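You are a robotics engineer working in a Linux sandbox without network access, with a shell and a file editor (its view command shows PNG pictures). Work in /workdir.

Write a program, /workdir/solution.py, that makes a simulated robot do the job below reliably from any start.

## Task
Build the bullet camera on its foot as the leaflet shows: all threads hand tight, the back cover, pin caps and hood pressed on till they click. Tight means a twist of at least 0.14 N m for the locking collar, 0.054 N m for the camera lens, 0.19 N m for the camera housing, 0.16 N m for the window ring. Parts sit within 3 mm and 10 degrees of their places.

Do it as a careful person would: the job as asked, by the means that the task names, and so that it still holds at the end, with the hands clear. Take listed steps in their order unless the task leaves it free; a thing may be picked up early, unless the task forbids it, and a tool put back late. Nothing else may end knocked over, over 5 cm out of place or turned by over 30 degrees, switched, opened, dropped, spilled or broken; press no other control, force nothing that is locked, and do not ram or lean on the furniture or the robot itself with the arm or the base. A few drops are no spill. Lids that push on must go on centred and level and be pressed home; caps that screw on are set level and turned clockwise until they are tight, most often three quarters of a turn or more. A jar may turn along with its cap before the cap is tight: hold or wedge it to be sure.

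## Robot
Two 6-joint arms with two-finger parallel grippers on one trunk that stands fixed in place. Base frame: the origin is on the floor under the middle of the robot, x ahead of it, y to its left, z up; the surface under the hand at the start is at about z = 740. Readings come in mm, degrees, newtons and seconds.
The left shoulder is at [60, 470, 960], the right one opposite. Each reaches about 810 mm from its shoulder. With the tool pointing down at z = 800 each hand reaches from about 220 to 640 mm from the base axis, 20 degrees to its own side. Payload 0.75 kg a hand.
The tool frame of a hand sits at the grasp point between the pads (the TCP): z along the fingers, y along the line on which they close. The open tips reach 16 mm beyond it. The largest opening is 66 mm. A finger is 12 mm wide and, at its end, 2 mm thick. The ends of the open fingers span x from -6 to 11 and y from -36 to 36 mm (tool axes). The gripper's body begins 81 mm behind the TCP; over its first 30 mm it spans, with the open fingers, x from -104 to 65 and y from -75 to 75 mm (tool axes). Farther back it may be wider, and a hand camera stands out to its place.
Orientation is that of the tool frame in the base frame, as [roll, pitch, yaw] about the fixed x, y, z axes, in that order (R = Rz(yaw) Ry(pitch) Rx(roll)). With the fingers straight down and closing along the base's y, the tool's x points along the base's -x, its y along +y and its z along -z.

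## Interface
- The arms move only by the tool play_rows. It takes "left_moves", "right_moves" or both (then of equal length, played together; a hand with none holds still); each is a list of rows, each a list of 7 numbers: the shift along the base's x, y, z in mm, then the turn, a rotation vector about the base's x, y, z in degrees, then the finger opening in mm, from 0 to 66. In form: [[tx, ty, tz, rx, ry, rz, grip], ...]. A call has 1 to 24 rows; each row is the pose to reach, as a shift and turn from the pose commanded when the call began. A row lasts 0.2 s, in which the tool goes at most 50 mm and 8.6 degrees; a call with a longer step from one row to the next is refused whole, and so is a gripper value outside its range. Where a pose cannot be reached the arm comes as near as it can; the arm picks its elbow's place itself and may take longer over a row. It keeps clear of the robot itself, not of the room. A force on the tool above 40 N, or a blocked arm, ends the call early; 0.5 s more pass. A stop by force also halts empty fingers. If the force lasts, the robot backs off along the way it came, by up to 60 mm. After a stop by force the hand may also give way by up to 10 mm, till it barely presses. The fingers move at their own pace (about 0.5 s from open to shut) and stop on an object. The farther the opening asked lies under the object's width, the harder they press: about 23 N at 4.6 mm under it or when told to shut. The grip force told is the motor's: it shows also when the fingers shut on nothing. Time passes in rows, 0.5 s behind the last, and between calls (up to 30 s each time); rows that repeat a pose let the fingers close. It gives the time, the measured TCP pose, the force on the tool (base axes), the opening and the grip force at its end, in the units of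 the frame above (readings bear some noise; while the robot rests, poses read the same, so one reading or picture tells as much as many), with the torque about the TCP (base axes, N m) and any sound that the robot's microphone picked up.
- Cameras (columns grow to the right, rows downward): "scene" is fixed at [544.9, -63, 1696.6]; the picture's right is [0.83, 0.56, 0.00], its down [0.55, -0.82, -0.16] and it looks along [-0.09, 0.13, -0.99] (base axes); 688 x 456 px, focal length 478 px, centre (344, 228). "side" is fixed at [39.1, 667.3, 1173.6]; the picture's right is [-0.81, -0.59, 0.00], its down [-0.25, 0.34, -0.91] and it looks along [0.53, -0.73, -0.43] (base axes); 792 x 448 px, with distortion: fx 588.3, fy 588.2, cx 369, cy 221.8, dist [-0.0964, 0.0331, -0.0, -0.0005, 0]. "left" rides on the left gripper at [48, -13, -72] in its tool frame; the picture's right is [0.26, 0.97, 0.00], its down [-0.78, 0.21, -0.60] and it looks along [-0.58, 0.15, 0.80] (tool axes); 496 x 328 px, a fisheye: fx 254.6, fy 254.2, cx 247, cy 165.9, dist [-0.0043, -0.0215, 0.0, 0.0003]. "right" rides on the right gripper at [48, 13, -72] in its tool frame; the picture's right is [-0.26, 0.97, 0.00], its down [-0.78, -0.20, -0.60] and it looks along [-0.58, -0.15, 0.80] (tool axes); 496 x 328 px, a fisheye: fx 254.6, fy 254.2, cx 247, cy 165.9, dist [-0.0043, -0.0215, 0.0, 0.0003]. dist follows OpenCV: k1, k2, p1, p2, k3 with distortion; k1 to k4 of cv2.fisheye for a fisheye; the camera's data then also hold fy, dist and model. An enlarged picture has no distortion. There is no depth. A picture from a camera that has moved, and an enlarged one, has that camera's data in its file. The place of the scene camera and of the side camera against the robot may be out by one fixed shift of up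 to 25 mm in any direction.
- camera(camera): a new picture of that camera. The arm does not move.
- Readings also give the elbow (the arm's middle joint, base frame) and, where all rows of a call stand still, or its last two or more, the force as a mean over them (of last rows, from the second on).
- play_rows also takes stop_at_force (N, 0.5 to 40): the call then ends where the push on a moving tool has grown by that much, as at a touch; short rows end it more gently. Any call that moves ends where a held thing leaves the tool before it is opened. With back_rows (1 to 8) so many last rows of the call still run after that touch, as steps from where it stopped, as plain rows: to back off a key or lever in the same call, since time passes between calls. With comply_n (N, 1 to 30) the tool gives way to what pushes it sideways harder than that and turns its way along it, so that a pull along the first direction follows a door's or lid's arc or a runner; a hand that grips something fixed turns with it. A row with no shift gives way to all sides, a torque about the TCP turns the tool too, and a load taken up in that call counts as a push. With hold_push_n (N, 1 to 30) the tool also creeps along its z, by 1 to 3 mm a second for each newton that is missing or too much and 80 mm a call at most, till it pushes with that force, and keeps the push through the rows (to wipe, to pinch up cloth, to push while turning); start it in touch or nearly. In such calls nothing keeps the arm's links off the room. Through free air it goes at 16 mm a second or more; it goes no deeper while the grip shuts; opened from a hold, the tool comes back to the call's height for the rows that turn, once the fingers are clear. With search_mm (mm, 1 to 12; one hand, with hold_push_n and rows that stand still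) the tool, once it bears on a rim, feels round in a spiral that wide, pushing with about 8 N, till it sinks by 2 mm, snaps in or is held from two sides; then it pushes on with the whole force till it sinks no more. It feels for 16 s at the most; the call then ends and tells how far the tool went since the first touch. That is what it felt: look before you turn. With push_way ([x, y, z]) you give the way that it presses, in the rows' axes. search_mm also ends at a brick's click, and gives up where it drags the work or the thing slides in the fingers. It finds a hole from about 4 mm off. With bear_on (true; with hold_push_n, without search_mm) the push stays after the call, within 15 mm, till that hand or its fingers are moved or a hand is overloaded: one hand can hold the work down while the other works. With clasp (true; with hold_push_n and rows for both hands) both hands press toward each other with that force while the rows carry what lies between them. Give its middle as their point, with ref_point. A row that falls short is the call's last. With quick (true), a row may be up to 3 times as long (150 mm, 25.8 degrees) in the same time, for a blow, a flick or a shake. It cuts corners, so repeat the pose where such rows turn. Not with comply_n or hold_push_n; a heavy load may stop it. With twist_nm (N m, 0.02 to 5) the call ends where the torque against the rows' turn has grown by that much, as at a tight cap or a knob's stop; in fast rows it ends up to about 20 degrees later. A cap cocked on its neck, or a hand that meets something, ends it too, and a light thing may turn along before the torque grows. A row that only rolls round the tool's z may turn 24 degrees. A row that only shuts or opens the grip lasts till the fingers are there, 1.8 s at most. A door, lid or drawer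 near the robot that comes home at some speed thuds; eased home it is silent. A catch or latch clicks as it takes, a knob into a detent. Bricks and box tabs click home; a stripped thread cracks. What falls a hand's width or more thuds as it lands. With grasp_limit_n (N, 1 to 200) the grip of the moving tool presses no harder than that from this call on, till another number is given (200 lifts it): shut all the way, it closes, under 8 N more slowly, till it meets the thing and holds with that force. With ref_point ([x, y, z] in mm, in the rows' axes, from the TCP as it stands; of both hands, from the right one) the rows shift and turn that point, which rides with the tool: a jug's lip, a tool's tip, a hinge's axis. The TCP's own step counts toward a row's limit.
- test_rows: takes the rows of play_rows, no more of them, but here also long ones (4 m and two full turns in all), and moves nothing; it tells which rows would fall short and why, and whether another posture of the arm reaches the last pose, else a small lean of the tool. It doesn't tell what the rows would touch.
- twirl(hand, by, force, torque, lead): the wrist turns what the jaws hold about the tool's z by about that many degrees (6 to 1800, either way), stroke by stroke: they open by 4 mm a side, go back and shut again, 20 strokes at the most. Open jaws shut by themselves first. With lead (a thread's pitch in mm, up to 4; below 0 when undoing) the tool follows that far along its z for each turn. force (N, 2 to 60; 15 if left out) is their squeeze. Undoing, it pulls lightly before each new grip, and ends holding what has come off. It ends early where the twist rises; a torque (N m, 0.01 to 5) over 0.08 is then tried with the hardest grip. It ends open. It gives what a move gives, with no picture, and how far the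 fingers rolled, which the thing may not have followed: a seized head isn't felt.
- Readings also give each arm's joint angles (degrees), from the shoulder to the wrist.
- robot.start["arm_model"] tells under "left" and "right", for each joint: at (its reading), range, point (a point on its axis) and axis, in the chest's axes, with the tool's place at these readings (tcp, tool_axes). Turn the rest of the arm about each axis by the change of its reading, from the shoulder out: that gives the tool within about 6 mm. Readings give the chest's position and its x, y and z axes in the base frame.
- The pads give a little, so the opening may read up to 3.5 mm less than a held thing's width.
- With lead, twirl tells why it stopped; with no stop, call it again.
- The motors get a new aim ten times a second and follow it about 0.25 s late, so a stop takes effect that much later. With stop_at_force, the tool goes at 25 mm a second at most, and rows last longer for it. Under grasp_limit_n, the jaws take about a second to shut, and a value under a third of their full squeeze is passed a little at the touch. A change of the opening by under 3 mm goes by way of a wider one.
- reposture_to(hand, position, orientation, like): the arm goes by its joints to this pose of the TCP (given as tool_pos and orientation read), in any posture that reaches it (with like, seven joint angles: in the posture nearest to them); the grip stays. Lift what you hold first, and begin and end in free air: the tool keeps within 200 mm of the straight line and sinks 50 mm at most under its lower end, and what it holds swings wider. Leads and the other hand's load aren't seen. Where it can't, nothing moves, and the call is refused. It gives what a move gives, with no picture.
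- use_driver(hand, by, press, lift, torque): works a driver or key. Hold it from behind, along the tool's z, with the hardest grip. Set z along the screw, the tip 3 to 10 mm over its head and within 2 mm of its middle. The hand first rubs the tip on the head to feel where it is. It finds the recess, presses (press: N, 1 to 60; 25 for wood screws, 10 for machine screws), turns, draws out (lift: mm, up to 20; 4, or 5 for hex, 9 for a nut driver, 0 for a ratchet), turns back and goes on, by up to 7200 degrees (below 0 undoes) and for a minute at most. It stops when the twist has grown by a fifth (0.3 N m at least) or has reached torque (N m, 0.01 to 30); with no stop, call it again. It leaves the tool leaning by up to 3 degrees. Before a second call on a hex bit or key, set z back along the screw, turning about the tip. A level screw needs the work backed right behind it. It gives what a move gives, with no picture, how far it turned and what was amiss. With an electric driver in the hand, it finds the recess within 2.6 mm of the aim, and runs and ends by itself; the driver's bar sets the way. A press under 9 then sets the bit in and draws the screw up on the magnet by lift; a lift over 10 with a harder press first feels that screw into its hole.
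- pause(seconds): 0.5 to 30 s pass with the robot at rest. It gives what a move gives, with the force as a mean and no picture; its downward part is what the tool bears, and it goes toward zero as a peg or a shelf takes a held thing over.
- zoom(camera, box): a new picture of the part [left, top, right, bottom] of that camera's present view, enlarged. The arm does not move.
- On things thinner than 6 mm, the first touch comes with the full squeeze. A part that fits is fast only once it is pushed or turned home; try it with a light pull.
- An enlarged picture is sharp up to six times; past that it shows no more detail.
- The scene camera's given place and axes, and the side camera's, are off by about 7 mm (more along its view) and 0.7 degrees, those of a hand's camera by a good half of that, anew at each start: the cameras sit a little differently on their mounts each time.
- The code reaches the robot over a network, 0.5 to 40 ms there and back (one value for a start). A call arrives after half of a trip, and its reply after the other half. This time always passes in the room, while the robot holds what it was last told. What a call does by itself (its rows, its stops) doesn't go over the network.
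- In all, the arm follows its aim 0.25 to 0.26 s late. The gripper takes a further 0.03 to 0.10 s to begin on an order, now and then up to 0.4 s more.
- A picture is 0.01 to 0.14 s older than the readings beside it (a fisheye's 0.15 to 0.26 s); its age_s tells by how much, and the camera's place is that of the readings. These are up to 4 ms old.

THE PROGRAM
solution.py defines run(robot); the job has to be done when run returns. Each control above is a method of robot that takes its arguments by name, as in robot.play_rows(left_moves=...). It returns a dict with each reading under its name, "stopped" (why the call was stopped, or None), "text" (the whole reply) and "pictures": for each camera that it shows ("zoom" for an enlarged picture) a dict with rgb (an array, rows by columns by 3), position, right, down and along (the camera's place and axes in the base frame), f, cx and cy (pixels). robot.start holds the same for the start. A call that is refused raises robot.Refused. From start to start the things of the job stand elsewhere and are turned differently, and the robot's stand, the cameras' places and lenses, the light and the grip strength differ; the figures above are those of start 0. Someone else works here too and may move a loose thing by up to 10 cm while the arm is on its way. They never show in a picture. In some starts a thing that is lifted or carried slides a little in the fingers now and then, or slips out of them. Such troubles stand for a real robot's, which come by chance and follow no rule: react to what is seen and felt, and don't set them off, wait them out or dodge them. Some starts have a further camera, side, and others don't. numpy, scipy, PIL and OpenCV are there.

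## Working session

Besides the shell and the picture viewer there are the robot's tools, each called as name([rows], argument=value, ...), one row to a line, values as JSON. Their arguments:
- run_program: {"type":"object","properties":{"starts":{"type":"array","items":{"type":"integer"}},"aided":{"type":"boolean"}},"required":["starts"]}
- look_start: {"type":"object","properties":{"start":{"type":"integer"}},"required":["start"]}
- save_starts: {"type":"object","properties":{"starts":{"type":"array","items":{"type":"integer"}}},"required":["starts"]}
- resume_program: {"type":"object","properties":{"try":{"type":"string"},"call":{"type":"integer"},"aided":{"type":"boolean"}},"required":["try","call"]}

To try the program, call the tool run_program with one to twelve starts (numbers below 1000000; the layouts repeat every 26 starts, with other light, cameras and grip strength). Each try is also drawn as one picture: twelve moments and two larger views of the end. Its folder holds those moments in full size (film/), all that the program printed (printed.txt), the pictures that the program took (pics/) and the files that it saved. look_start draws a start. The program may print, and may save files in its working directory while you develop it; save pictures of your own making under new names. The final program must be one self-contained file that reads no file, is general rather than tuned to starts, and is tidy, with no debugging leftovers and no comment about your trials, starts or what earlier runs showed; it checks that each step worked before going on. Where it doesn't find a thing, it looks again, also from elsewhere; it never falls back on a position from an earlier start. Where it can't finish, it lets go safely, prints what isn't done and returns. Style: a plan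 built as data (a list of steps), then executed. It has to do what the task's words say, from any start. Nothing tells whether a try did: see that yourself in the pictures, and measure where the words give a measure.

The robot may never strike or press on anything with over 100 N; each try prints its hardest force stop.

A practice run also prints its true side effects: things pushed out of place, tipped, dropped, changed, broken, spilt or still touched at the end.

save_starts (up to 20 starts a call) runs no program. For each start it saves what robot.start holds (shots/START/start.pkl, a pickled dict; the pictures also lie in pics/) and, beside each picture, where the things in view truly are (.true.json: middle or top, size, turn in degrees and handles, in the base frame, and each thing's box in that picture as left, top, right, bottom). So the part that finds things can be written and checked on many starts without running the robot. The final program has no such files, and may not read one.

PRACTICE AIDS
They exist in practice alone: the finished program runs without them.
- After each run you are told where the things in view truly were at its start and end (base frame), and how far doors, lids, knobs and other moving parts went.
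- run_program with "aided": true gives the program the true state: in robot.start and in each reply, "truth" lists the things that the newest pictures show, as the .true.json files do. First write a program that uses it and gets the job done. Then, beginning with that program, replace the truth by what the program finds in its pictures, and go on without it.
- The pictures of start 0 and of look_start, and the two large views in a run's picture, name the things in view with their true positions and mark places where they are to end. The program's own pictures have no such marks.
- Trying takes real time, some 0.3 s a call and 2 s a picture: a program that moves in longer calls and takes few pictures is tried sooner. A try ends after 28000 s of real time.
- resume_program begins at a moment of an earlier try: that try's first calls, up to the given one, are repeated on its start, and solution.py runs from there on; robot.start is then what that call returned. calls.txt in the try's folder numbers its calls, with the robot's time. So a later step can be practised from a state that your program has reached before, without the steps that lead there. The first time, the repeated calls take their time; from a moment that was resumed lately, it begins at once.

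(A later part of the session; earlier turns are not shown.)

```bash
cd /workdir; ls; wc -l src/*
```

```text
__pycache__
dev
pics
runs
shots
solution.py
src
start0
    90 src/a_maths.py
   164 src/b_shapes.py
   109 src/c_parts.py
   207 src/d_vision.py
    61 src/e_kinematics.py
    94 src/f_calibration.py
    46 src/g_gripper.py
   262 src/h_arm.py
   131 src/i_bench.py
   119 src/j_planning.py
   242 src/j_seeing.py
    81 src/k1_bench.py
   121 src/k2_finding.py
   241 src/k3_handling.py
   459 src/l_fitting.py
    49 src/m_plan.py
    11 src/z_run.py
  2487 total
```

```bash
cd /workdir; cat src/l_fitting.py
```

```text
# ---------------------------------------------------------------- putting parts on

@dataclass(frozen=True)
class Step:
    """One part of the leaflet. Heights are those of the part's lowest face over the mat."""
    kind: str
    finish: str                             # "slide", "click" or "screw"
    seat: float
    entry: float                            # where it first has to be centred
    free: float                             # how far down the fingers bring it
    onto: tuple                             # the parts by which it is centred
    slack: float = 0.6                      # how well, in mm
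    at: tuple = (0, 0)
    pitch: float = 0.0
    tight: float = 0.0                      # the twist that is asked, in N m
    squeeze: float = 0.0                    # N with which the fingers slip at about twice that twist
    button: tuple = ()                      # where on the part a fingertip presses it home


class Strokes:
    """Turns a part about its upright axis with a leaning hand.

    The foot is loose in its nest, so a stroke must never rise. It is rehearsed in free air, piece
    by piece, and each piece is trimmed by what it missed; on the part it runs a little lower.
    Fingers that slip round a tight part would roll it aside, so a stroke ends where the part
    resists, and the next few are short.
    """

    def __init__(self, step, arm, tilt, first, last):
        self.step, self.arm, self.tilt = step, arm, tilt
        self.yaws = np.linspace(first, last, (first - last) // 7 + 2)
        self.advance = 0.85 * step.pitch * (first - last) / 360
        self.trims = None                   # what each piece, and the way back, is shifted by
        self.drags = None                   # the twist that the joints' friction shows at the end of each piece
        self.rehearsed = False
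        self.squeeze = step.squeeze
        self.twists = []                    # what each stroke on the part met at its end

    @property
    def resisted(self):
        """How many of the last strokes met more than the twist that is asked, and more than friction can feign."""
        return sum(twist > max(1.2 * self.step.tight, 0.15) for twist in self.twists[-4:])

    def tools(self, point):
        return np.array([pose(point) @ grasp_pose(0, yaw, self.tilt) for yaw in self.yaws])

    def pieces(self, point):
        """The commands of a stroke, cut where the shoulder turns back, and with a short first piece."""
        path = self.arm.model.joints(self.tools(point))
        commands, _ = self.arm.aims(list(path), PLAY * np.sign(path[1] - path[0]), path[0])
        turning = path[:, 1].argmin()
        self.arm.command = self.arm.steady
        return np.split(np.array(commands[1:]), [3, turning] if 4 < turning < len(path) - 2 else [3])

    def play(self, commands, shift, **options):
        self.arm.play(list(pose(self.arm.model.base[:3, :3].T @ shift) @ commands), **options)

    def rehearse(self, point):
        """Learn the trims some way over the point, and come down to it."""
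        arm, point = self.arm, point + 12 * UP
        arm.glide(self.tools(point)[0])
        arm.steady, self.trims, self.drags = arm.command, np.zeros((4, 3)), np.zeros(3)
        for _ in range(2):
            for i, commands in enumerate(self.pieces(point)):
                self.play(commands, self.trims[i])
                dbg("swing", False, i, 0, -arm.miss(point), self.trims[i], arm.width, arm.reading("moment")[2])
                self.trims[i] += 0.8 * arm.miss(point)
                self.drags[i] += arm.reading("moment")[2] / 2
            self.swing_back(point)
        arm.glide(self.tools(point - 9 * UP)[0])
        self.rehearsed = True

    def swing(self, point):
        """Turn the gripped part; returns the share of a stroke that was made."""
        arm, rows = self.arm, 0
        for i, commands in enumerate(self.pieces(point)[:1 if self.resisted else None]):
            self.play(commands, self.trims[i] - 2.5 * UP, twist_nm=1.2 * self.step.tight)
            miss, twist = arm.miss(point), arm.reading("moment")[2] - self.drags[i]
            dbg("swing", True, i, int(bool(arm.reply["stopped"])), -miss, self.trims[i], arm.width, twist)
            if arm.reply["stopped"]:
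                self.rehearsed = False      # after a stop it is not known where the joints are aimed
                break
            rows += len(commands)
            self.trims[i] += np.r_[0.3 * miss[:2], min(miss[2] + 1, 0)]
            if miss[2] < -3 or twist > 0.13:
                break
        self.twists.append(np.inf if arm.reply["stopped"] else twist)
        return rows / (len(self.yaws) - 1)

    def swing_back(self, point):
        tools, trim = self.tools(point)[::-1], self.trims[-1]
        tools[:, :3, 3] += np.linspace(0, 1, len(tools))[:, None] * trim
        path = self.arm.model.joints(tools)
        self.arm.follow(list(path[min(norm(path - self.arm.q, axis=1).argmin() + 1, len(path) - 1):]), pace=1.2)
        trim += 0.5 * np.clip(self.arm.miss(point), -3, 3)

    def make(self, point):
        """Grip the part at that point of its axis, turn it and swing back; returns the share of a stroke that was made."""
        arm, kind = self.arm, self.step.kind
        if not arm.settle(point, across=1.3, band=(-1.2, 1.2)):
            raise Trouble(f"the fingers do not get to the {kind}")
        arm.close(self.squeeze)
        gripped = abs(arm.width - KINDS[kind].width) < 3.5 and abs(arm.miss(point)[2]) < 4
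        share = self.swing(point) if gripped else 0
        arm.grip(opening_for(kind, 9))
        if gripped:
            self.swing_back(point)
        return share


class Builder(Handler):
    """Puts the parts on, one by one."""

    placed = None                           # the part that lies on the camera and is not yet fast
    tries = 0                               # how often it was tried to get that part home

    def sight_stack(self, arm, step, point, size):
        """Look at a point near the foot with both hands; returns the pictures and the foot's pose for this arm."""
        arm.shift(np.zeros(3))
        own, side = views = [arm.view(point, size), self.other(arm).view(point - 12 * UP, size + 12)]
        side.screens += own.screens
        side.slop = 2.5, 2.5
        parts, shape = [p for p in self.parts if p.fitted and p.kind in step.onto], Shape()
        for part in parts:
            shape.include(part.shape, inv(parts[-1].T) @ part.T)
        for search in (4, 10):
            found = fit(shape, views, parts[-1].T, (search / 3, search / 3, 0.8, 0.4, 0.4, 1), search, self.screens(*parts))
            if found.share > 0.6:
                break
        side.T = pose(-found.shifts[1]) @ side.T
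        own.slop = side.slop = 0.03, 1.2
        dbg("stack", shape, found, parts[-1].T, views)
        if found.share < 0.4:
            raise Trouble("the camera's body is not where it was")
        seen = found.T @ inv(parts[-1].T) @ self.site
        site = pose((*seen[:2, 3], 0)) @ turn(z=yaw_of(seen))
        for part in self.parts:
            if part.fitted or part is self.placed:
                part.T = site @ inv(self.site) @ part.T
        self.site = site
        return views, seen

    def sight_placed(self, arm, step, doubtful=False):
        """Look at the part that lies on the camera; returns the foot's pose, and the part's pose on the foot."""
        part = self.placed
        views, foot = self.sight_stack(arm, step, part.middle - UP * 4, 40 + 0.2 * length(part.kind))
        T, others = foot @ inv(self.site) @ part.T, self.screens(part)
        sigma = 0.8, 0.8, 2, 2, 2, 2 if KINDS[part.kind].symmetry else 0.01
        found = fit(part.shape, views, T, sigma, 2, others)
        if found.share < 0.6:
            heights = np.arange(step.seat - 2, step.entry + 2, 0.5)[:, None]
            _, T = match(part.kind, views, T[:3, :3], apply(foot, (*step.at, 0) + UP * heights), others, 4)
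            found = max(found, fit(part.shape, views, T, sigma, 2, others), key=lambda f: f.share)
        dbg("placed", part.kind, found, part.T, views)
        if found.share * (min(1, 0.4 + colour_share(part.kind, views, found.T)) if doubtful else 1) < 0.4:
            raise Lost(f"the {part.kind} is not where it was put")
        part.T = self.site @ inv(foot) @ found.T
        return foot, inv(foot) @ found.T

    def next_leg(self, step, parts, relay=False):
        """The cheapest next carry for any of those parts on its way to the step's seat."""
        seat = self.site @ pose((*step.at, step.seat))
        finish = holds(self.arms, step.kind, lift(step.free - step.seat) @ seat, self.terrain(*parts),
                       step.entry - step.free + 20, [4]).costs
        finish[:, :len(TILTS)] += np.select([TILTS >= 15, abs(TILTS + 32) < 15], [0, 6], np.inf)[:, None]
        legs = []
        for part in parts:
            options, alike = [], part.kind == "spacer" and part.T[2, 2] < 0.7      # either end of a spacer may be its top
            for T in [part.T] + [end_for_end(part.kind, part.T)] * int(alike):
                part.T = T
                options.append((self.plan(part, seat, finish, relay), T))
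            leg, part.T = min(options, key=lambda option: option[0].cost)
            legs.append(leg)
        return min(legs, key=lambda leg: leg.cost)

    def loose(self, *kinds):
        return [p for p in self.parts if not p.fitted and p.kind in (kinds or KINDS)]

    def make_way(self, parts):
        """A carry that takes off a neighbour which keeps the fingers from one of those parts; None if there is none."""
        legs = []
        for part, other in itertools.product(parts, self.loose()):
            if other is not part and other.kind not in STANDS and norm(other.middle - part.middle) < 170:
                freed = self.holds(part, part.T, self.terrain(part, other)).costs.min()
                if np.isfinite(freed):
                    leg = self.next_leg(last_step(other.kind), [other], relay=True)
                    legs += [(freed + leg.cost, leg)] * int(np.isfinite(leg.cost))
        return min(legs, key=lambda option: option[0], default=(0, None))[1]

    def any_leg(self, step, parts):
        """The next carry of one of those parts or, at need, of a neighbour that is in the way; None if there is none."""
        near = cdist(self.clutter, [part.middle for part in parts]).min(1) < 200
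        for height in CLUTTER:
            self.clutter[near, 2] = height
            leg = self.next_leg(step, parts)
            leg = leg if np.isfinite(leg.cost) else self.make_way(parts)
            if leg:
                break
        return leg

    def next_clearing(self):
        """A carry that moves out a part which the growing camera would put out of reach; None if there is no such part."""
        legs, shut_in = [], []
        for part in self.loose(*set(KINDS) - set(STANDS)):
            step = last_step(part.kind)
            stack = [Part(s.kind, self.site @ pose((*s.at, s.seat))) for s in PLAN[:PLAN.index(step)]]
            later = self.holds(part, part.T, Terrain([p for p in self.parts if p is not part] + stack, self.clutter)).costs.min()
            if later > 8 and later >= self.holds(part, part.T, self.terrain(part)).costs.min() + 4:
                legs.append(self.next_leg(step, [part], relay=True))
                shut_in += [part] * (not np.isfinite(legs[-1].cost))
        if len(legs) > len(shut_in):
            return min(legs, key=lambda leg: leg.cost)
        return self.make_way(shut_in)

    def clear_ahead(self):
        """Bring within easy reach whatever could not be taken later on."""
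        for _ in range(10):
            leg = self.next_clearing()
            if leg:
                if self.pick(leg):
                    self.set_down(leg.arm, leg.goal)
            elif not any(self.sweep(p) for p in self.loose() if p.rolls and not self.any_leg(last_step(p.kind), [p])):
                return

    def fetch(self, step, parts):
        """Get one of those parts into a hand that can put it on; returns the arm and the part's seat on the foot."""
        if not parts:
            raise Lost(f"no {step.kind} is in sight")
        for _ in range(9):
            leg = self.any_leg(step, parts)
            if leg is None and not any(self.sweep(part) for part in parts):
                raise Trouble(f"no hand can take the {step.kind}")
            if leg and self.pick(leg):
                if leg.last:
                    return leg.arm, inv(self.site) @ leg.goal
                self.set_down(leg.arm, leg.goal)
        raise Trouble(f"the {step.kind} could not be brought into a fit grasp")

    def hover(self, arm, step, seat):
        """Hold the part level over its entry; returns the pose of its seat as seen."""
        part, goal = arm.held, self.site @ seat
        for i in range(4):
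            tools = [lift(z - step.seat) @ goal @ inv(arm.hold) for z in (step.entry + 12, step.free)]
            if not within_limits(arm, np.array(tools), 4):
                raise Trouble(f"the {part.kind} has turned too far in the fingers")
            self.travel(arm, tools[0])
            self.watch(arm, tools)
            if i == 0:
                self.sight(arm)
            views, foot = self.sight_stack(arm, step, goal[:3, 3] + UP * (step.entry - step.seat), 32 + 0.4 * length(part.kind))
            self.measure_held(arm, views)
            goal = foot @ seat
            if norm(gap(part.T, goal)[3:]) < 1.8 + 0.4 * i:
                break
        return goal

    def descend(self, arm, step, seat, goal):
        """Lower the held part towards its seat and look; returns the seat as seen, and how far the part is off it."""
        point = arm.hold[:3, 3]
        arm.lower(goal[:3, 3] + UP * (step.free - step.seat), point, sweep=1.2, tries=8)
        views, foot = self.sight_stack(arm, step, apply(arm.T, point), 48)
        self.measure_held(arm, views)
        dbg("inserted", gap(foot @ seat, arm.held.T))
        return foot @ seat, gap(foot @ seat, arm.held.T)

    def insert(self, arm, step, seat):
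        """Lead the held part in, down to where the fingers may leave it; returns the pose of its seat as seen.

        A part that has entered is not drawn off again if that can be helped, as it could lift the camera out of its nest.
        """
        for _ in range(7):
            goal = self.hover(arm, step, seat)
            point, entry = arm.hold[:3, 3], goal[:3, 3] + UP * (step.entry - step.seat)
            arm.settle(entry + 7 * UP, point, across=1.5, band=(-3, 6), tries=5)
            arm.settle(entry + 3 * UP, point, across=step.slack, band=(-1.5, 1.5))
            for last in (False, False, True):
                goal, off = self.descend(arm, step, seat, goal)
                height, tilt = step.seat + off[2], norm(off[3:5])
                rim = height + KINDS[step.kind].width / 2 * np.radians(max(tilt - 4, 0))
                if rim > step.entry - 0.4 or norm(off[:2]) > 3.2:
                    break
                if height < step.free + 2.5 or last and step.finish != "screw" and height < step.entry - 4:
                    return goal
                if tilt > 3:
                    arm.glide(nudged(arm.held.T, np.r_[-off[:2], 1.5, -off[3:5] * min(1, 6 / tilt), 0]) @ inv(arm.hold))
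                arm.settle(goal[:3, 3] + UP * (off[2] + 1.5), arm.hold[:3, 3], across=step.slack, tries=4)
            arm.glide(lift(step.entry - height + 8) @ arm.T)
        raise Trouble(f"the {step.kind} does not go in")

    @property
    def caught(self):
        return self.sounds[-1:] == ["snap"]

    def click(self, arm, goal, point, most):
        """Press straight down with a point of the tool, harder and harder, till a catch is heard."""
        for force in range(3, most + 1, 3):
            if not self.caught:
                q = arm.model.joints(pose(arm.miss(goal, point) * (1, 1, 0)) @ arm.T)
                arm.play([arm.bearing(q, force, point)] * 3)
                dbg("press", force, -arm.miss(goal, point), arm.reading("force"), self.sounds)
        arm.play([arm.bearing(arm.q, 1.5, point)] * 2)

    def press(self, step):
        """Press the placed part home with the shut fingertips: at the step's button, or where its rim is highest."""
        part, terrain = self.placed, self.terrain()
        rim = cloud(part.kind)[norm(cloud(part.kind)[:, :2], axis=1) > KINDS[part.kind].width / 2 - 1.5]
        button, rows = step.button or rim[apply(part.T, rim)[:, 2].argmax()], (TILTS >= 15) & (TILTS <= 45)
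        poses = (pose(apply(part.T, button)) @ TURNS[rows] @ pose(GRIP - TIP)).reshape(-1, 4, 4)
        costs = [np.maximum(strain(arm, poses), strain(arm, lift(20) @ poses)) + 12 * (1 + poses[:, 2, 2])
                 + 20 * (terrain.room(lift(1.5) @ poses, 0) == 0) for arm in self.arms]
        hand, best = np.unravel_index(np.argmin(costs), np.shape(costs))
        arm = self.arms[hand]
        arm.grip(0, grasp_limit_n=FULL)
        self.travel(arm, lift(12) @ poses[best])
        self.watch(arm, [arm.T, poses[best]])
        foot, placed = self.sight_placed(arm, step)
        point, home = apply(foot @ placed, button), apply(foot @ pose((*step.at, step.seat)), button)
        arm.settle(point + 3 * UP, TIP, across=0.7, band=(-1.5, 1.5))
        arm.lower(np.r_[point[:2], min(point[2] - 1, home[2] + 1)], TIP, tries=1)
        self.click(arm, point, TIP, 21 if step.finish == "click" else 3)
        arm.glide(lift(15) @ arm.T)
        arm.grip(opening_for(part.kind))
        return arm

    def stroke_plan(self, step):
        """The longest strokes round the placed part that an arm can make with ease."""
        terrain, options = self.terrain(self.placed), []
        poses = pose(self.site[:3, 3]) @ lift(step.seat + KINDS[step.kind].height) @ TURNS
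        for arm, (tilt, row) in itertools.product(self.arms, zip(TILTS, poses)):
            if 10 <= tilt <= 45:
                costs = np.maximum(strain(arm, row), strain(arm, lift(14) @ row))
                fine = costs < 4.2
                room = terrain.room(row[fine], opening_for(step.kind, 9))
                costs[fine] += 3 * (room < 3)
                fine[fine] = room > 0
                for first, count in itertools.product(np.flatnonzero(fine), range(4, 12)):
                    span = (first - np.arange(count + 1)) % len(YAWS)
                    if fine[span].all():
                        worth = count - 0.7 * costs[span].mean() - 0.7 * costs[span].max() - (tilt / 25) ** 2
                        options.append((worth, arm, tilt, YAWS[first], YAWS[first] - 10 * count))
        if not options:
            raise Trouble(f"no hand can turn the {step.kind}")
        return Strokes(step, *max(options, key=lambda option: option[0])[1:])

    def screw(self, step):
        """Turn the placed part in strokes till it is down and has twice resisted, or the fingers only slip on it."""
        part, height, strokes = self.placed, KINDS[step.kind].height, self.stroke_plan(step)
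        arm, point, advance = strokes.arm, apply(part.T, UP * height), strokes.advance
        dbg("strokes", arm.hand, strokes.tilt, strokes.yaws[0], strokes.yaws[-1])
        arm.opening = opening_for(step.kind, 9)
        self.travel(arm, strokes.tools(point + 12 * UP)[0])
        self.watch(arm, strokes.tools(point))
        strokes.rehearse(point)
        before, made, idle = np.inf, 0, 0
        for _ in range(24):
            foot, placed = self.sight_placed(arm, step)
            left = placed[2, 3] - step.seat
            part.T = self.site @ lift(placed[2, 3])
            idle = idle + made * advance if before - left < 0.4 * made * advance else 0
            tight = strokes.resisted > 1 + (left > 1.3) or idle > 1.5 + 2 * (left > 1.3)
            dbg("thread", left, idle, strokes.resisted)
            if tight:
                break
            if idle and left < 1.3 and max(strokes.twists[-3:], default=0) < 1.5 * step.tight:
                strokes.squeeze = min(1.2 * strokes.squeeze, 1.5 * step.squeeze)
            before, made = left, 0
            for depth in np.clip(np.arange(0, 0.8, advance), 0, max(left, 0)):
                point = apply(foot @ placed, UP * (height - depth))
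                if not strokes.rehearsed:
                    strokes.rehearse(point)
                made += strokes.make(point)
                if strokes.resisted > 1:
                    break
        arm.glide(within_reach(arm, lift(length(part.kind) - height + 15) @ arm.T))
        if left > 2 or not tight:
            raise Trouble(f"the {part.kind} does not run down its thread")

    def leave_on_camera(self, arm):
        self.placed = arm.held
        self.let_go(arm, 8, 14)

    def bring(self, step, parts):
        """Fetch one of those parts, lead it in and let go of it."""
        self.placed, self.tries = None, 0
        arm, seat = self.fetch(step, parts)
        self.sounds.clear()
        goal = self.insert(arm, step, seat)
        if step.finish == "click" and KINDS[step.kind].width > 20:
            self.click(arm, goal[:3, 3], arm.hold[:3, 3], 15)
        self.leave_on_camera(arm)
        self.placed.T = self.site @ seat @ lift(0 if step.finish == "slide" or self.caught else step.free - step.seat)
        return arm

    def put_on(self, step):
        """Do one step of the leaflet, or what is left of it."""
        arm = self.face_stack(step) if self.placed else self.bring(step, self.loose(step.kind))
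        part, seat, self.tries = self.placed, pose((*step.at, step.seat)), self.tries + 1
        _, placed = self.sight_placed(arm, step)
        upside_down = step.kind == "collar" and self.tries == 1 and placed[2, 3] < step.seat + 1     # it fell past its thread
        if upside_down or self.tries > 2 and placed[2, 3] > (step.seat if step.finish == "slide" else step.free) + 1.5:
            part.T = end_for_end(part.kind, part.T) if upside_down else part.T
            self.bring(step, [part])
            raise Trouble(f"the {part.kind} had to be put on anew")
        if step.finish == "screw":
            self.screw(step)
        else:
            if norm(gap(seat, placed)[:3]) > 2.5 or step.finish == "click" and not self.caught:
                _, placed = self.sight_placed(self.press(step), step)
            off = gap(seat, placed)
            if norm(off[:3]) > 2.5 or step.finish == "click" and not self.caught and off[2] > 0.5:
                raise Trouble(f"the {part.kind} is not down on its seat")
        part.T = self.site @ seat @ turn(z=yaw_of(placed))
        part.fitted, self.placed = True, None

    def face_stack(self, step):
        """Bring both hands to where they see the step's place; returns the nearer one."""
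        point = self.site[:3, 3] + UP * step.seat
        arm = min(self.arms, key=lambda arm: norm(arm.model.base[:3, 3] - point))
        arm.opening = WIDEST
        eye = within_reach(arm, eye_pose(arm, point + 20 * UP, 190, heading(arm, point), 29, 25))
        self.travel(arm, eye)
        self.watch(arm, [eye])
        self.sight(arm)
        return arm

    def stand_back(self, arm, step):
        """Empty a hand and take it away. A part that has entered its place stays there."""
        if not arm.held:
            arm.grip(max(opening_for(step.kind, 8), int(arm.width)))
        else:
            arm.held.T = arm.T @ arm.hold
            if self.on_camera(arm.held) and arm.held.T[2, 3] < step.entry - 1:
                self.leave_on_camera(arm)
            else:
                self.put_aside(arm)
        self.park(arm)

    def recover(self, step, attempt):
        """After a mishap: empty the hands, and find out anew where everything is."""
        for arm in sorted(self.arms, key=lambda arm: arm.T[2, 3]):
            self.stand_back(arm, step)
        if self.placed:
            with contextlib.suppress(Lost):
                self.sight_placed(self.face_stack(step), step, doubtful=True)
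                return
        self.placed = None
        self.survey(attempt)
        if step.kind in self.missing():
            self.seek_on_stack(step)

    def seek_on_stack(self, step):
        """See whether the step's part lies on the camera."""
        self.placed = Part(step.kind, self.site @ pose((*step.at, step.free)))
        self.parts.append(self.placed)
        try:
            self.sight_placed(self.face_stack(step), step, doubtful=True)
        except Lost:
            self.parts.remove(self.placed)
            self.placed = None
```

```bash
cd /workdir; cat src/k3_handling.py
```

```text
# ---------------------------------------------------------------- handling parts

@dataclass
class Leg:
    """One carry of a part: its grasp at the start, and the pose in which it is to end."""
    cost: float
    part: Part
    arm: Arm
    tool: np.ndarray
    width: float
    opening: float
    goal: np.ndarray
    last: bool
    rough: bool = False                     # whether the fingers may take the part askew


class Handler(Finder):
    """Takes parts up and sets them down."""

    def free_spots(self, part, terrain):
        """Places on the mat, within reach of both arms, with the most room round them."""
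        between = np.mean([arm.model.base[:2, 3] for arm in self.arms], 0)
        xs, ys = np.meshgrid(np.arange(MAT[0][0] + 40, -50, 8), between[1] + np.arange(-180, 181, 8))
        spots = np.c_[xs.ravel(), ys.ravel(), 0 * xs.ravel()]
        room = cv2.distanceTransform((terrain.heights < 1).astype(np.uint8), cv2.DIST_L2, 5)[terrain.cells(spots)]
        room -= KINDS[part.kind].width / 2
        scores = np.minimum(room, 45) - 0.12 * np.abs(spots[:, 1] - between[1]) - 0.03 * spots[:, 0]
        chosen = []
        for i in np.argsort(-scores):
            if len(chosen) < 2 and room[i] > 10 and all(norm(spots[i] - spot) > 50 for spot in chosen):
                chosen.append(spots[i])
        return chosen

    def rests(self, part, terrain):
        """The poses in which a part can be laid down to be taken anew, the upright ones first."""
        stand = [pose(STANDS[part.kind])] if part.kind in STANDS else []
        turns = [np.eye(3)] * (not stand)
        if not stand or part.T[2, 2] < 0:
            turns += [rot(rot(UP * yaw)[:, 0] * KINDS[part.kind].lying) for yaw in range(0, 360, 45)]
        spots = np.array(self.free_spots(part, terrain))
        return stand + [pose(origin + 12 * UP * len(stand), R) for R in turns if len(spots) for origin in rested(part.kind, R, spots)]

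    def holds(self, part, T, terrain):
        kind = KINDS[part.kind]
        climb = min(5.5, kind.width / 3) if abs(T[2, 2]) < 0.5 else 5.5
        return self.wary(holds(self.arms, part.kind, T, terrain, length(part.kind) - kind.height + 25, (13, 7), climb))

    def wary(self, table):
        """Make the grasps dearer that are like one that has failed."""
        for arm, tool in self.failures:
            steps = inv(tool) @ table.poses
            alike = (norm(steps[..., :3, 3], axis=-1) < 15) & (np.trace(steps, axis1=-2, axis2=-1) > 3.85)
            table.costs[self.arms.index(arm)] += 3 * alike
        return table

    def rough_legs(self, part, terrain):
        """Carries of a small lying part to the open mat, in any grip from above: even one across its corners."""
        kind, legs = KINDS[part.kind], []
        frames = [pose(part.middle)] + [pose(spot + UP * kind.width / 2) for spot in self.free_spots(part, terrain)]
        spares = kind.width + 6, kind.width + 2
        start, *ends = [self.wary(holds(self.arms, part.kind, T @ lift(-kind.height), terrain, 25, spares, 2.5)) for T in frames]
        for T, end in zip(frames[1:], ends):
            cost, (arm, *cell), last = cheapest_leg(start.costs, end.costs, 0)
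            goal = T @ turn(z=YAWS[last] - YAWS[cell[1]]) @ inv(frames[0]) @ part.T
            legs.append(Leg(cost + 20, part, self.arms[arm], start.poses[tuple(cell)], kind.width, start.openings[tuple(cell)], goal, False, True))
        return legs

    def plan(self, part, target, finish, relay=False):
        """The next carry on the way to the target pose, where finish is the table of costs; with relay, one to a rest."""
        symmetry, terrain = KINDS[part.kind].symmetry, self.terrain(part)
        start, stops = self.holds(part, part.T, terrain), [(finish, 0.0)]

        def leg(goal, end, further):
            cost, (arm, *cell), last = cheapest_leg(start.costs, end, symmetry)
            tool, width, opening = (table[tuple(cell)] for table in (start.poses, start.widths, start.openings))
            goal = goal @ turn(z=YAWS[last] - YAWS[cell[1]])
            return Leg(cost + further, part, self.arms[arm], tool, width, opening, goal, end is finish)

        best = leg(target, finish, np.inf if relay else 0.0)
        for T in self.rests(part, terrain):
            upright = T[2, 2] > 0.99
            detour = KINDS[part.kind].detour * (1 if upright else 1.5)
            if best.cost > start.costs.min() + finish.min() + detour:
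                table = self.holds(part, T, terrain).costs
                for i in range(len(YAWS) // symmetry if symmetry and upright else 1):
                    turned = np.roll(table, -i, -1)
                    further = detour + min(cheapest_leg(turned, end, symmetry)[0] + rest for end, rest in stops[:1 if upright else None])
                    best = min(best, leg(T @ turn(z=YAWS[i]), turned, further), key=lambda leg: leg.cost)
                    if upright and i % 3 == 0:
                        stops.append((turned, further))
        if part.rolls and length(part.kind) < 15 and start.costs.min() > 7:
            best = min([best, *self.rough_legs(part, terrain)], key=lambda leg: leg.cost)
        return best

    def close_look(self, arm, part):
        """Correct the pose of a part that lies before the fingers."""
        self.sight(arm)
        view = arm.view(part.middle, 20 + 0.6 * max(KINDS[part.kind].width, length(part.kind)))
        upright = abs(part.T[2, 2]) > 0.999
        starts = [part.T] + [end_for_end(part.kind, part.T)] * (180 in KINDS[part.kind].fallen)
        for search in (4, 12):
            fits = [polish(part.kind, [view], T, (3, 3, 0.7), 0.5 if upright else 2, self.screens(part), search) for T in starts]
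            quality, T = fits[fits[-1][0] > fits[0][0] + 0.08]
            dbg("seen", part.kind, Fit(T, quality, 0, None, np.zeros((1, 3))), part.T, [view])
            if quality > 0.45:
                part.T = right_way_round(part.kind, [view], T)
                return
        raise Lost(f"the {part.kind} is not where it was")

    def pick(self, leg):
        """Take a part as the leg says; returns False if it has to be planned anew."""
        dbg("plan", leg)
        arm, part = leg.arm, leg.part
        grasp, before = inv(part.T) @ leg.tool, part.T
        up = unit(UP - leg.tool[:3, 1] * leg.tool[2, 1])
        over = ((part.points - apply(leg.tool, GRIP)) @ up).max() + 6
        arm.opening = leg.opening
        self.travel(arm, within_reach(arm, pose(up * (over + 6)) @ leg.tool @ lift(-12)))
        self.close_look(arm, part)
        change = gap(before, part.T)
        if norm(change[:3]) > 6 or norm(change[3:]) > 10:
            return False
        tool = part.T @ grasp
        point, back = apply(tool, GRIP), leeway(part.kind, part.T, tool)
        if back.any():
            arm.glide(pose(back + up * (over + 3)) @ tool)
            arm.glide(pose(back + up * 4) @ tool)
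            arm.settle(point + back + UP, across=0.6)
            for share in (0.7, 0.45, 0.2):
                arm.nudge(point + share * back + UP)
        elif leg.opening - leg.width < 11 or self.terrain(part).room(tool[None], int(leg.opening)) < 6:
            arm.glide(pose(up * (over + 3)) @ tool)
            arm.settle(point + up * over, across=0.6, band=(-1.5, 3))
            if up[2] < 0.995:
                arm.glide(pose(up * 4) @ tool)
            arm.lower(point + 3 * up)
        else:
            arm.glide(pose(up * 4) @ tool)
        arm.settle(point, across=0.8, band=(-0.9, 0.9))
        if norm(arm.miss(point)[:2]) < 1.5 and abs(arm.miss(point)[2]) < 2.5:
            arm.close(KINDS[part.kind].squeeze)
            dbg("closed", arm.width, -arm.miss(point))
        if not leg.width - 3 < arm.width < (leg.opening - 4 if leg.rough else leg.width + 1):
            self.failures.append((arm, tool))
            self.withdraw(arm, part, leg.opening, over + 10)
            return False
        arm.take(part, leg.width)
        arm.glide(within_reach(arm, lift(20) @ arm.T))
        return True

    def sweep(self, part):
        """Roll a small lying part out of a tight place with the side of the shut fingers; returns whether it could be tried."""
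        if not part.rolls:
            return False
        radius, terrain, tip = KINDS[part.kind].width / 2, self.terrain(part), TIP - (3, 0, 0)
        angles = itertools.product(range(-120, 121, 5), range(10, 46, 3), range(-40, 41, 10))
        tools = np.array([tool_pose(part.middle + UP * radius, *angle) for angle in angles]) @ pose(-tip)
        ways = np.vstack([unit(tools[:, :3, 1] * (1, 1, 0)) @ rot(UP * yaw) for yaw in (-7, 7, 173, 187)])
        paths = np.array([np.vstack([tools] * 4)] * 5)
        paths[..., :3, 3] += ways * np.array([-radius - 2.5, 0, 20, 40, 60])[:, None, None]
        costs = np.array([strain(arm, paths[0]) + strain(arm, paths[-1]) for arm in self.arms])
        for margin, cost in ((6, np.inf), (12, 2), (16, 2)):
            costs[:, terrain.above(part.middle + 60 * ways, margin) < 0] += cost
        for tools in paths:
            fine = np.flatnonzero(np.isfinite(costs).any(0))
            costs[:, fine[terrain.room(tools[fine], 0) == 0]] = np.inf
        hand, best = np.unravel_index(costs.argmin(), costs.shape)
        if not np.isfinite(costs[hand, best]):
            return False
        arm, tool, way, before = self.arms[hand], paths[0, best], ways[best], part.middle
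        dbg("sweep", arm.hand, costs[hand, best], way, arm.model.joints(tool))
        arm.opening = opening_for(part.kind, 20)
        self.travel(arm, within_reach(arm, lift(20) @ tool @ lift(-10)))
        self.close_look(arm, part)
        tool = pose(part.middle - before) @ tool
        arm.grip(0, grasp_limit_n=FULL)
        arm.glide(lift(7) @ tool)
        arm.settle(apply(tool, tip) + 4 * UP, tip, across=0.7, band=(-1.5, 2))
        arm.lower(apply(tool, tip) - UP, tip, tries=2)
        for distance in range(2, 66, 3):
            arm.nudge(apply(tool, tip) + distance * way - UP * min(distance / 10, radius - 2), tip)
            dbg("swept", distance, apply(arm.T, tip), arm.reading("force"))
        part.T = pose((apply(arm.T, tip) - part.middle) * (1, 1, 0)) @ part.T
        arm.glide(lift(25) @ arm.T)
        self.follow_up(part)
        return True

    def measure_held(self, arm, views, least=0.3):
        """Find from pictures how the part sits in the fingers; at least that share of its edges has to show."""
        part = arm.held
        others = self.screens(part)
        found = held_pose(part.kind, views, part.T, arm.T @ pose(GRIP), others)
        dbg("held", part.kind, found, part.T, views)
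        if found.share < least:
            raise Unclear(f"the {part.kind} does not sit in the fingers as it should")
        if not KINDS[part.kind].symmetry:
            found.T[:3, :3] = swing(part.T[:3, 2], found.T[:3, 2]) @ part.T[:3, :3]
        part.T, arm.hold = found.T, inv(arm.T) @ found.T

    def withdraw(self, arm, part, opening, rise):
        """Open the fingers and take them away from the part."""
        arm.grip(opening)
        tool, back = arm.T, leeway(part.kind, part.T, arm.T)
        for share in (0.3, 0.6, 1) if back.any() else ():
            arm.nudge(apply(tool, GRIP) + share * back)
        arm.glide(within_reach(arm, pose(back + rise * unit(UP - tool[:3, 1] * tool[2, 1])) @ tool))

    def let_go(self, arm, spare, rise):
        part, arm.held = arm.held, None
        part.T = arm.T @ arm.hold
        self.withdraw(arm, part, min(WIDEST, round(arm.span + spare)), rise)

    def set_down(self, arm, goal):
        part = arm.held
        size = max(KINDS[part.kind].width, length(part.kind))
        self.travel(arm, lift(12 + size / 4) @ goal @ inv(arm.hold))
        self.sight(arm)
        view = arm.view(apply(arm.T @ arm.hold, UP * length(part.kind) / 2), 16 + 0.55 * size)
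        with contextlib.suppress(Unclear):
            self.measure_held(arm, [view], 0.5)
            if within_limits(arm, goal @ inv(arm.hold), 4):
                arm.glide(lift(5) @ goal @ inv(arm.hold))
        point = arm.hold[:3, 3]
        if part.kind in STANDS:
            arm.settle(np.r_[goal[:2, 3], apply(arm.T, point)[2] - 1], point, across=0.8, band=(-2, 2))
        arm.lower(np.r_[apply(arm.T, point)[:2], goal[2, 3] - 0.5], point)
        self.let_go(arm, 16, length(part.kind) - KINDS[part.kind].height + 20)
        part.T = pose((*part.T[:2, 3], goal[2, 3]), swing(part.T[:3, 2], goal[:3, 2]) @ part.T[:3, :3])
        if goal[2, 2] < 0.99:
            self.follow_up(part)

    def put_aside(self, arm):
        """Lay the held part down in the easiest way."""
        part, terrain = arm.held, self.terrain()
        goals = np.array([T @ turn(z=yaw) for T in self.rests(part, terrain) for yaw in YAWS])
        tools = goals @ inv(arm.hold)
        costs = strain(arm, tools) + 4 * (goals[:, 2, 2] < 0.99) + 3 * (1 + tools[:, 2, 2])
        costs += 20 * (terrain.room(lift(1) @ tools, int(min(WIDEST, arm.span + 16))) == 0)
        if not np.isfinite(costs).any():
            raise Trouble(f"the {part.kind} cannot be laid down")
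        self.set_down(arm, goals[costs.argmin()])
```

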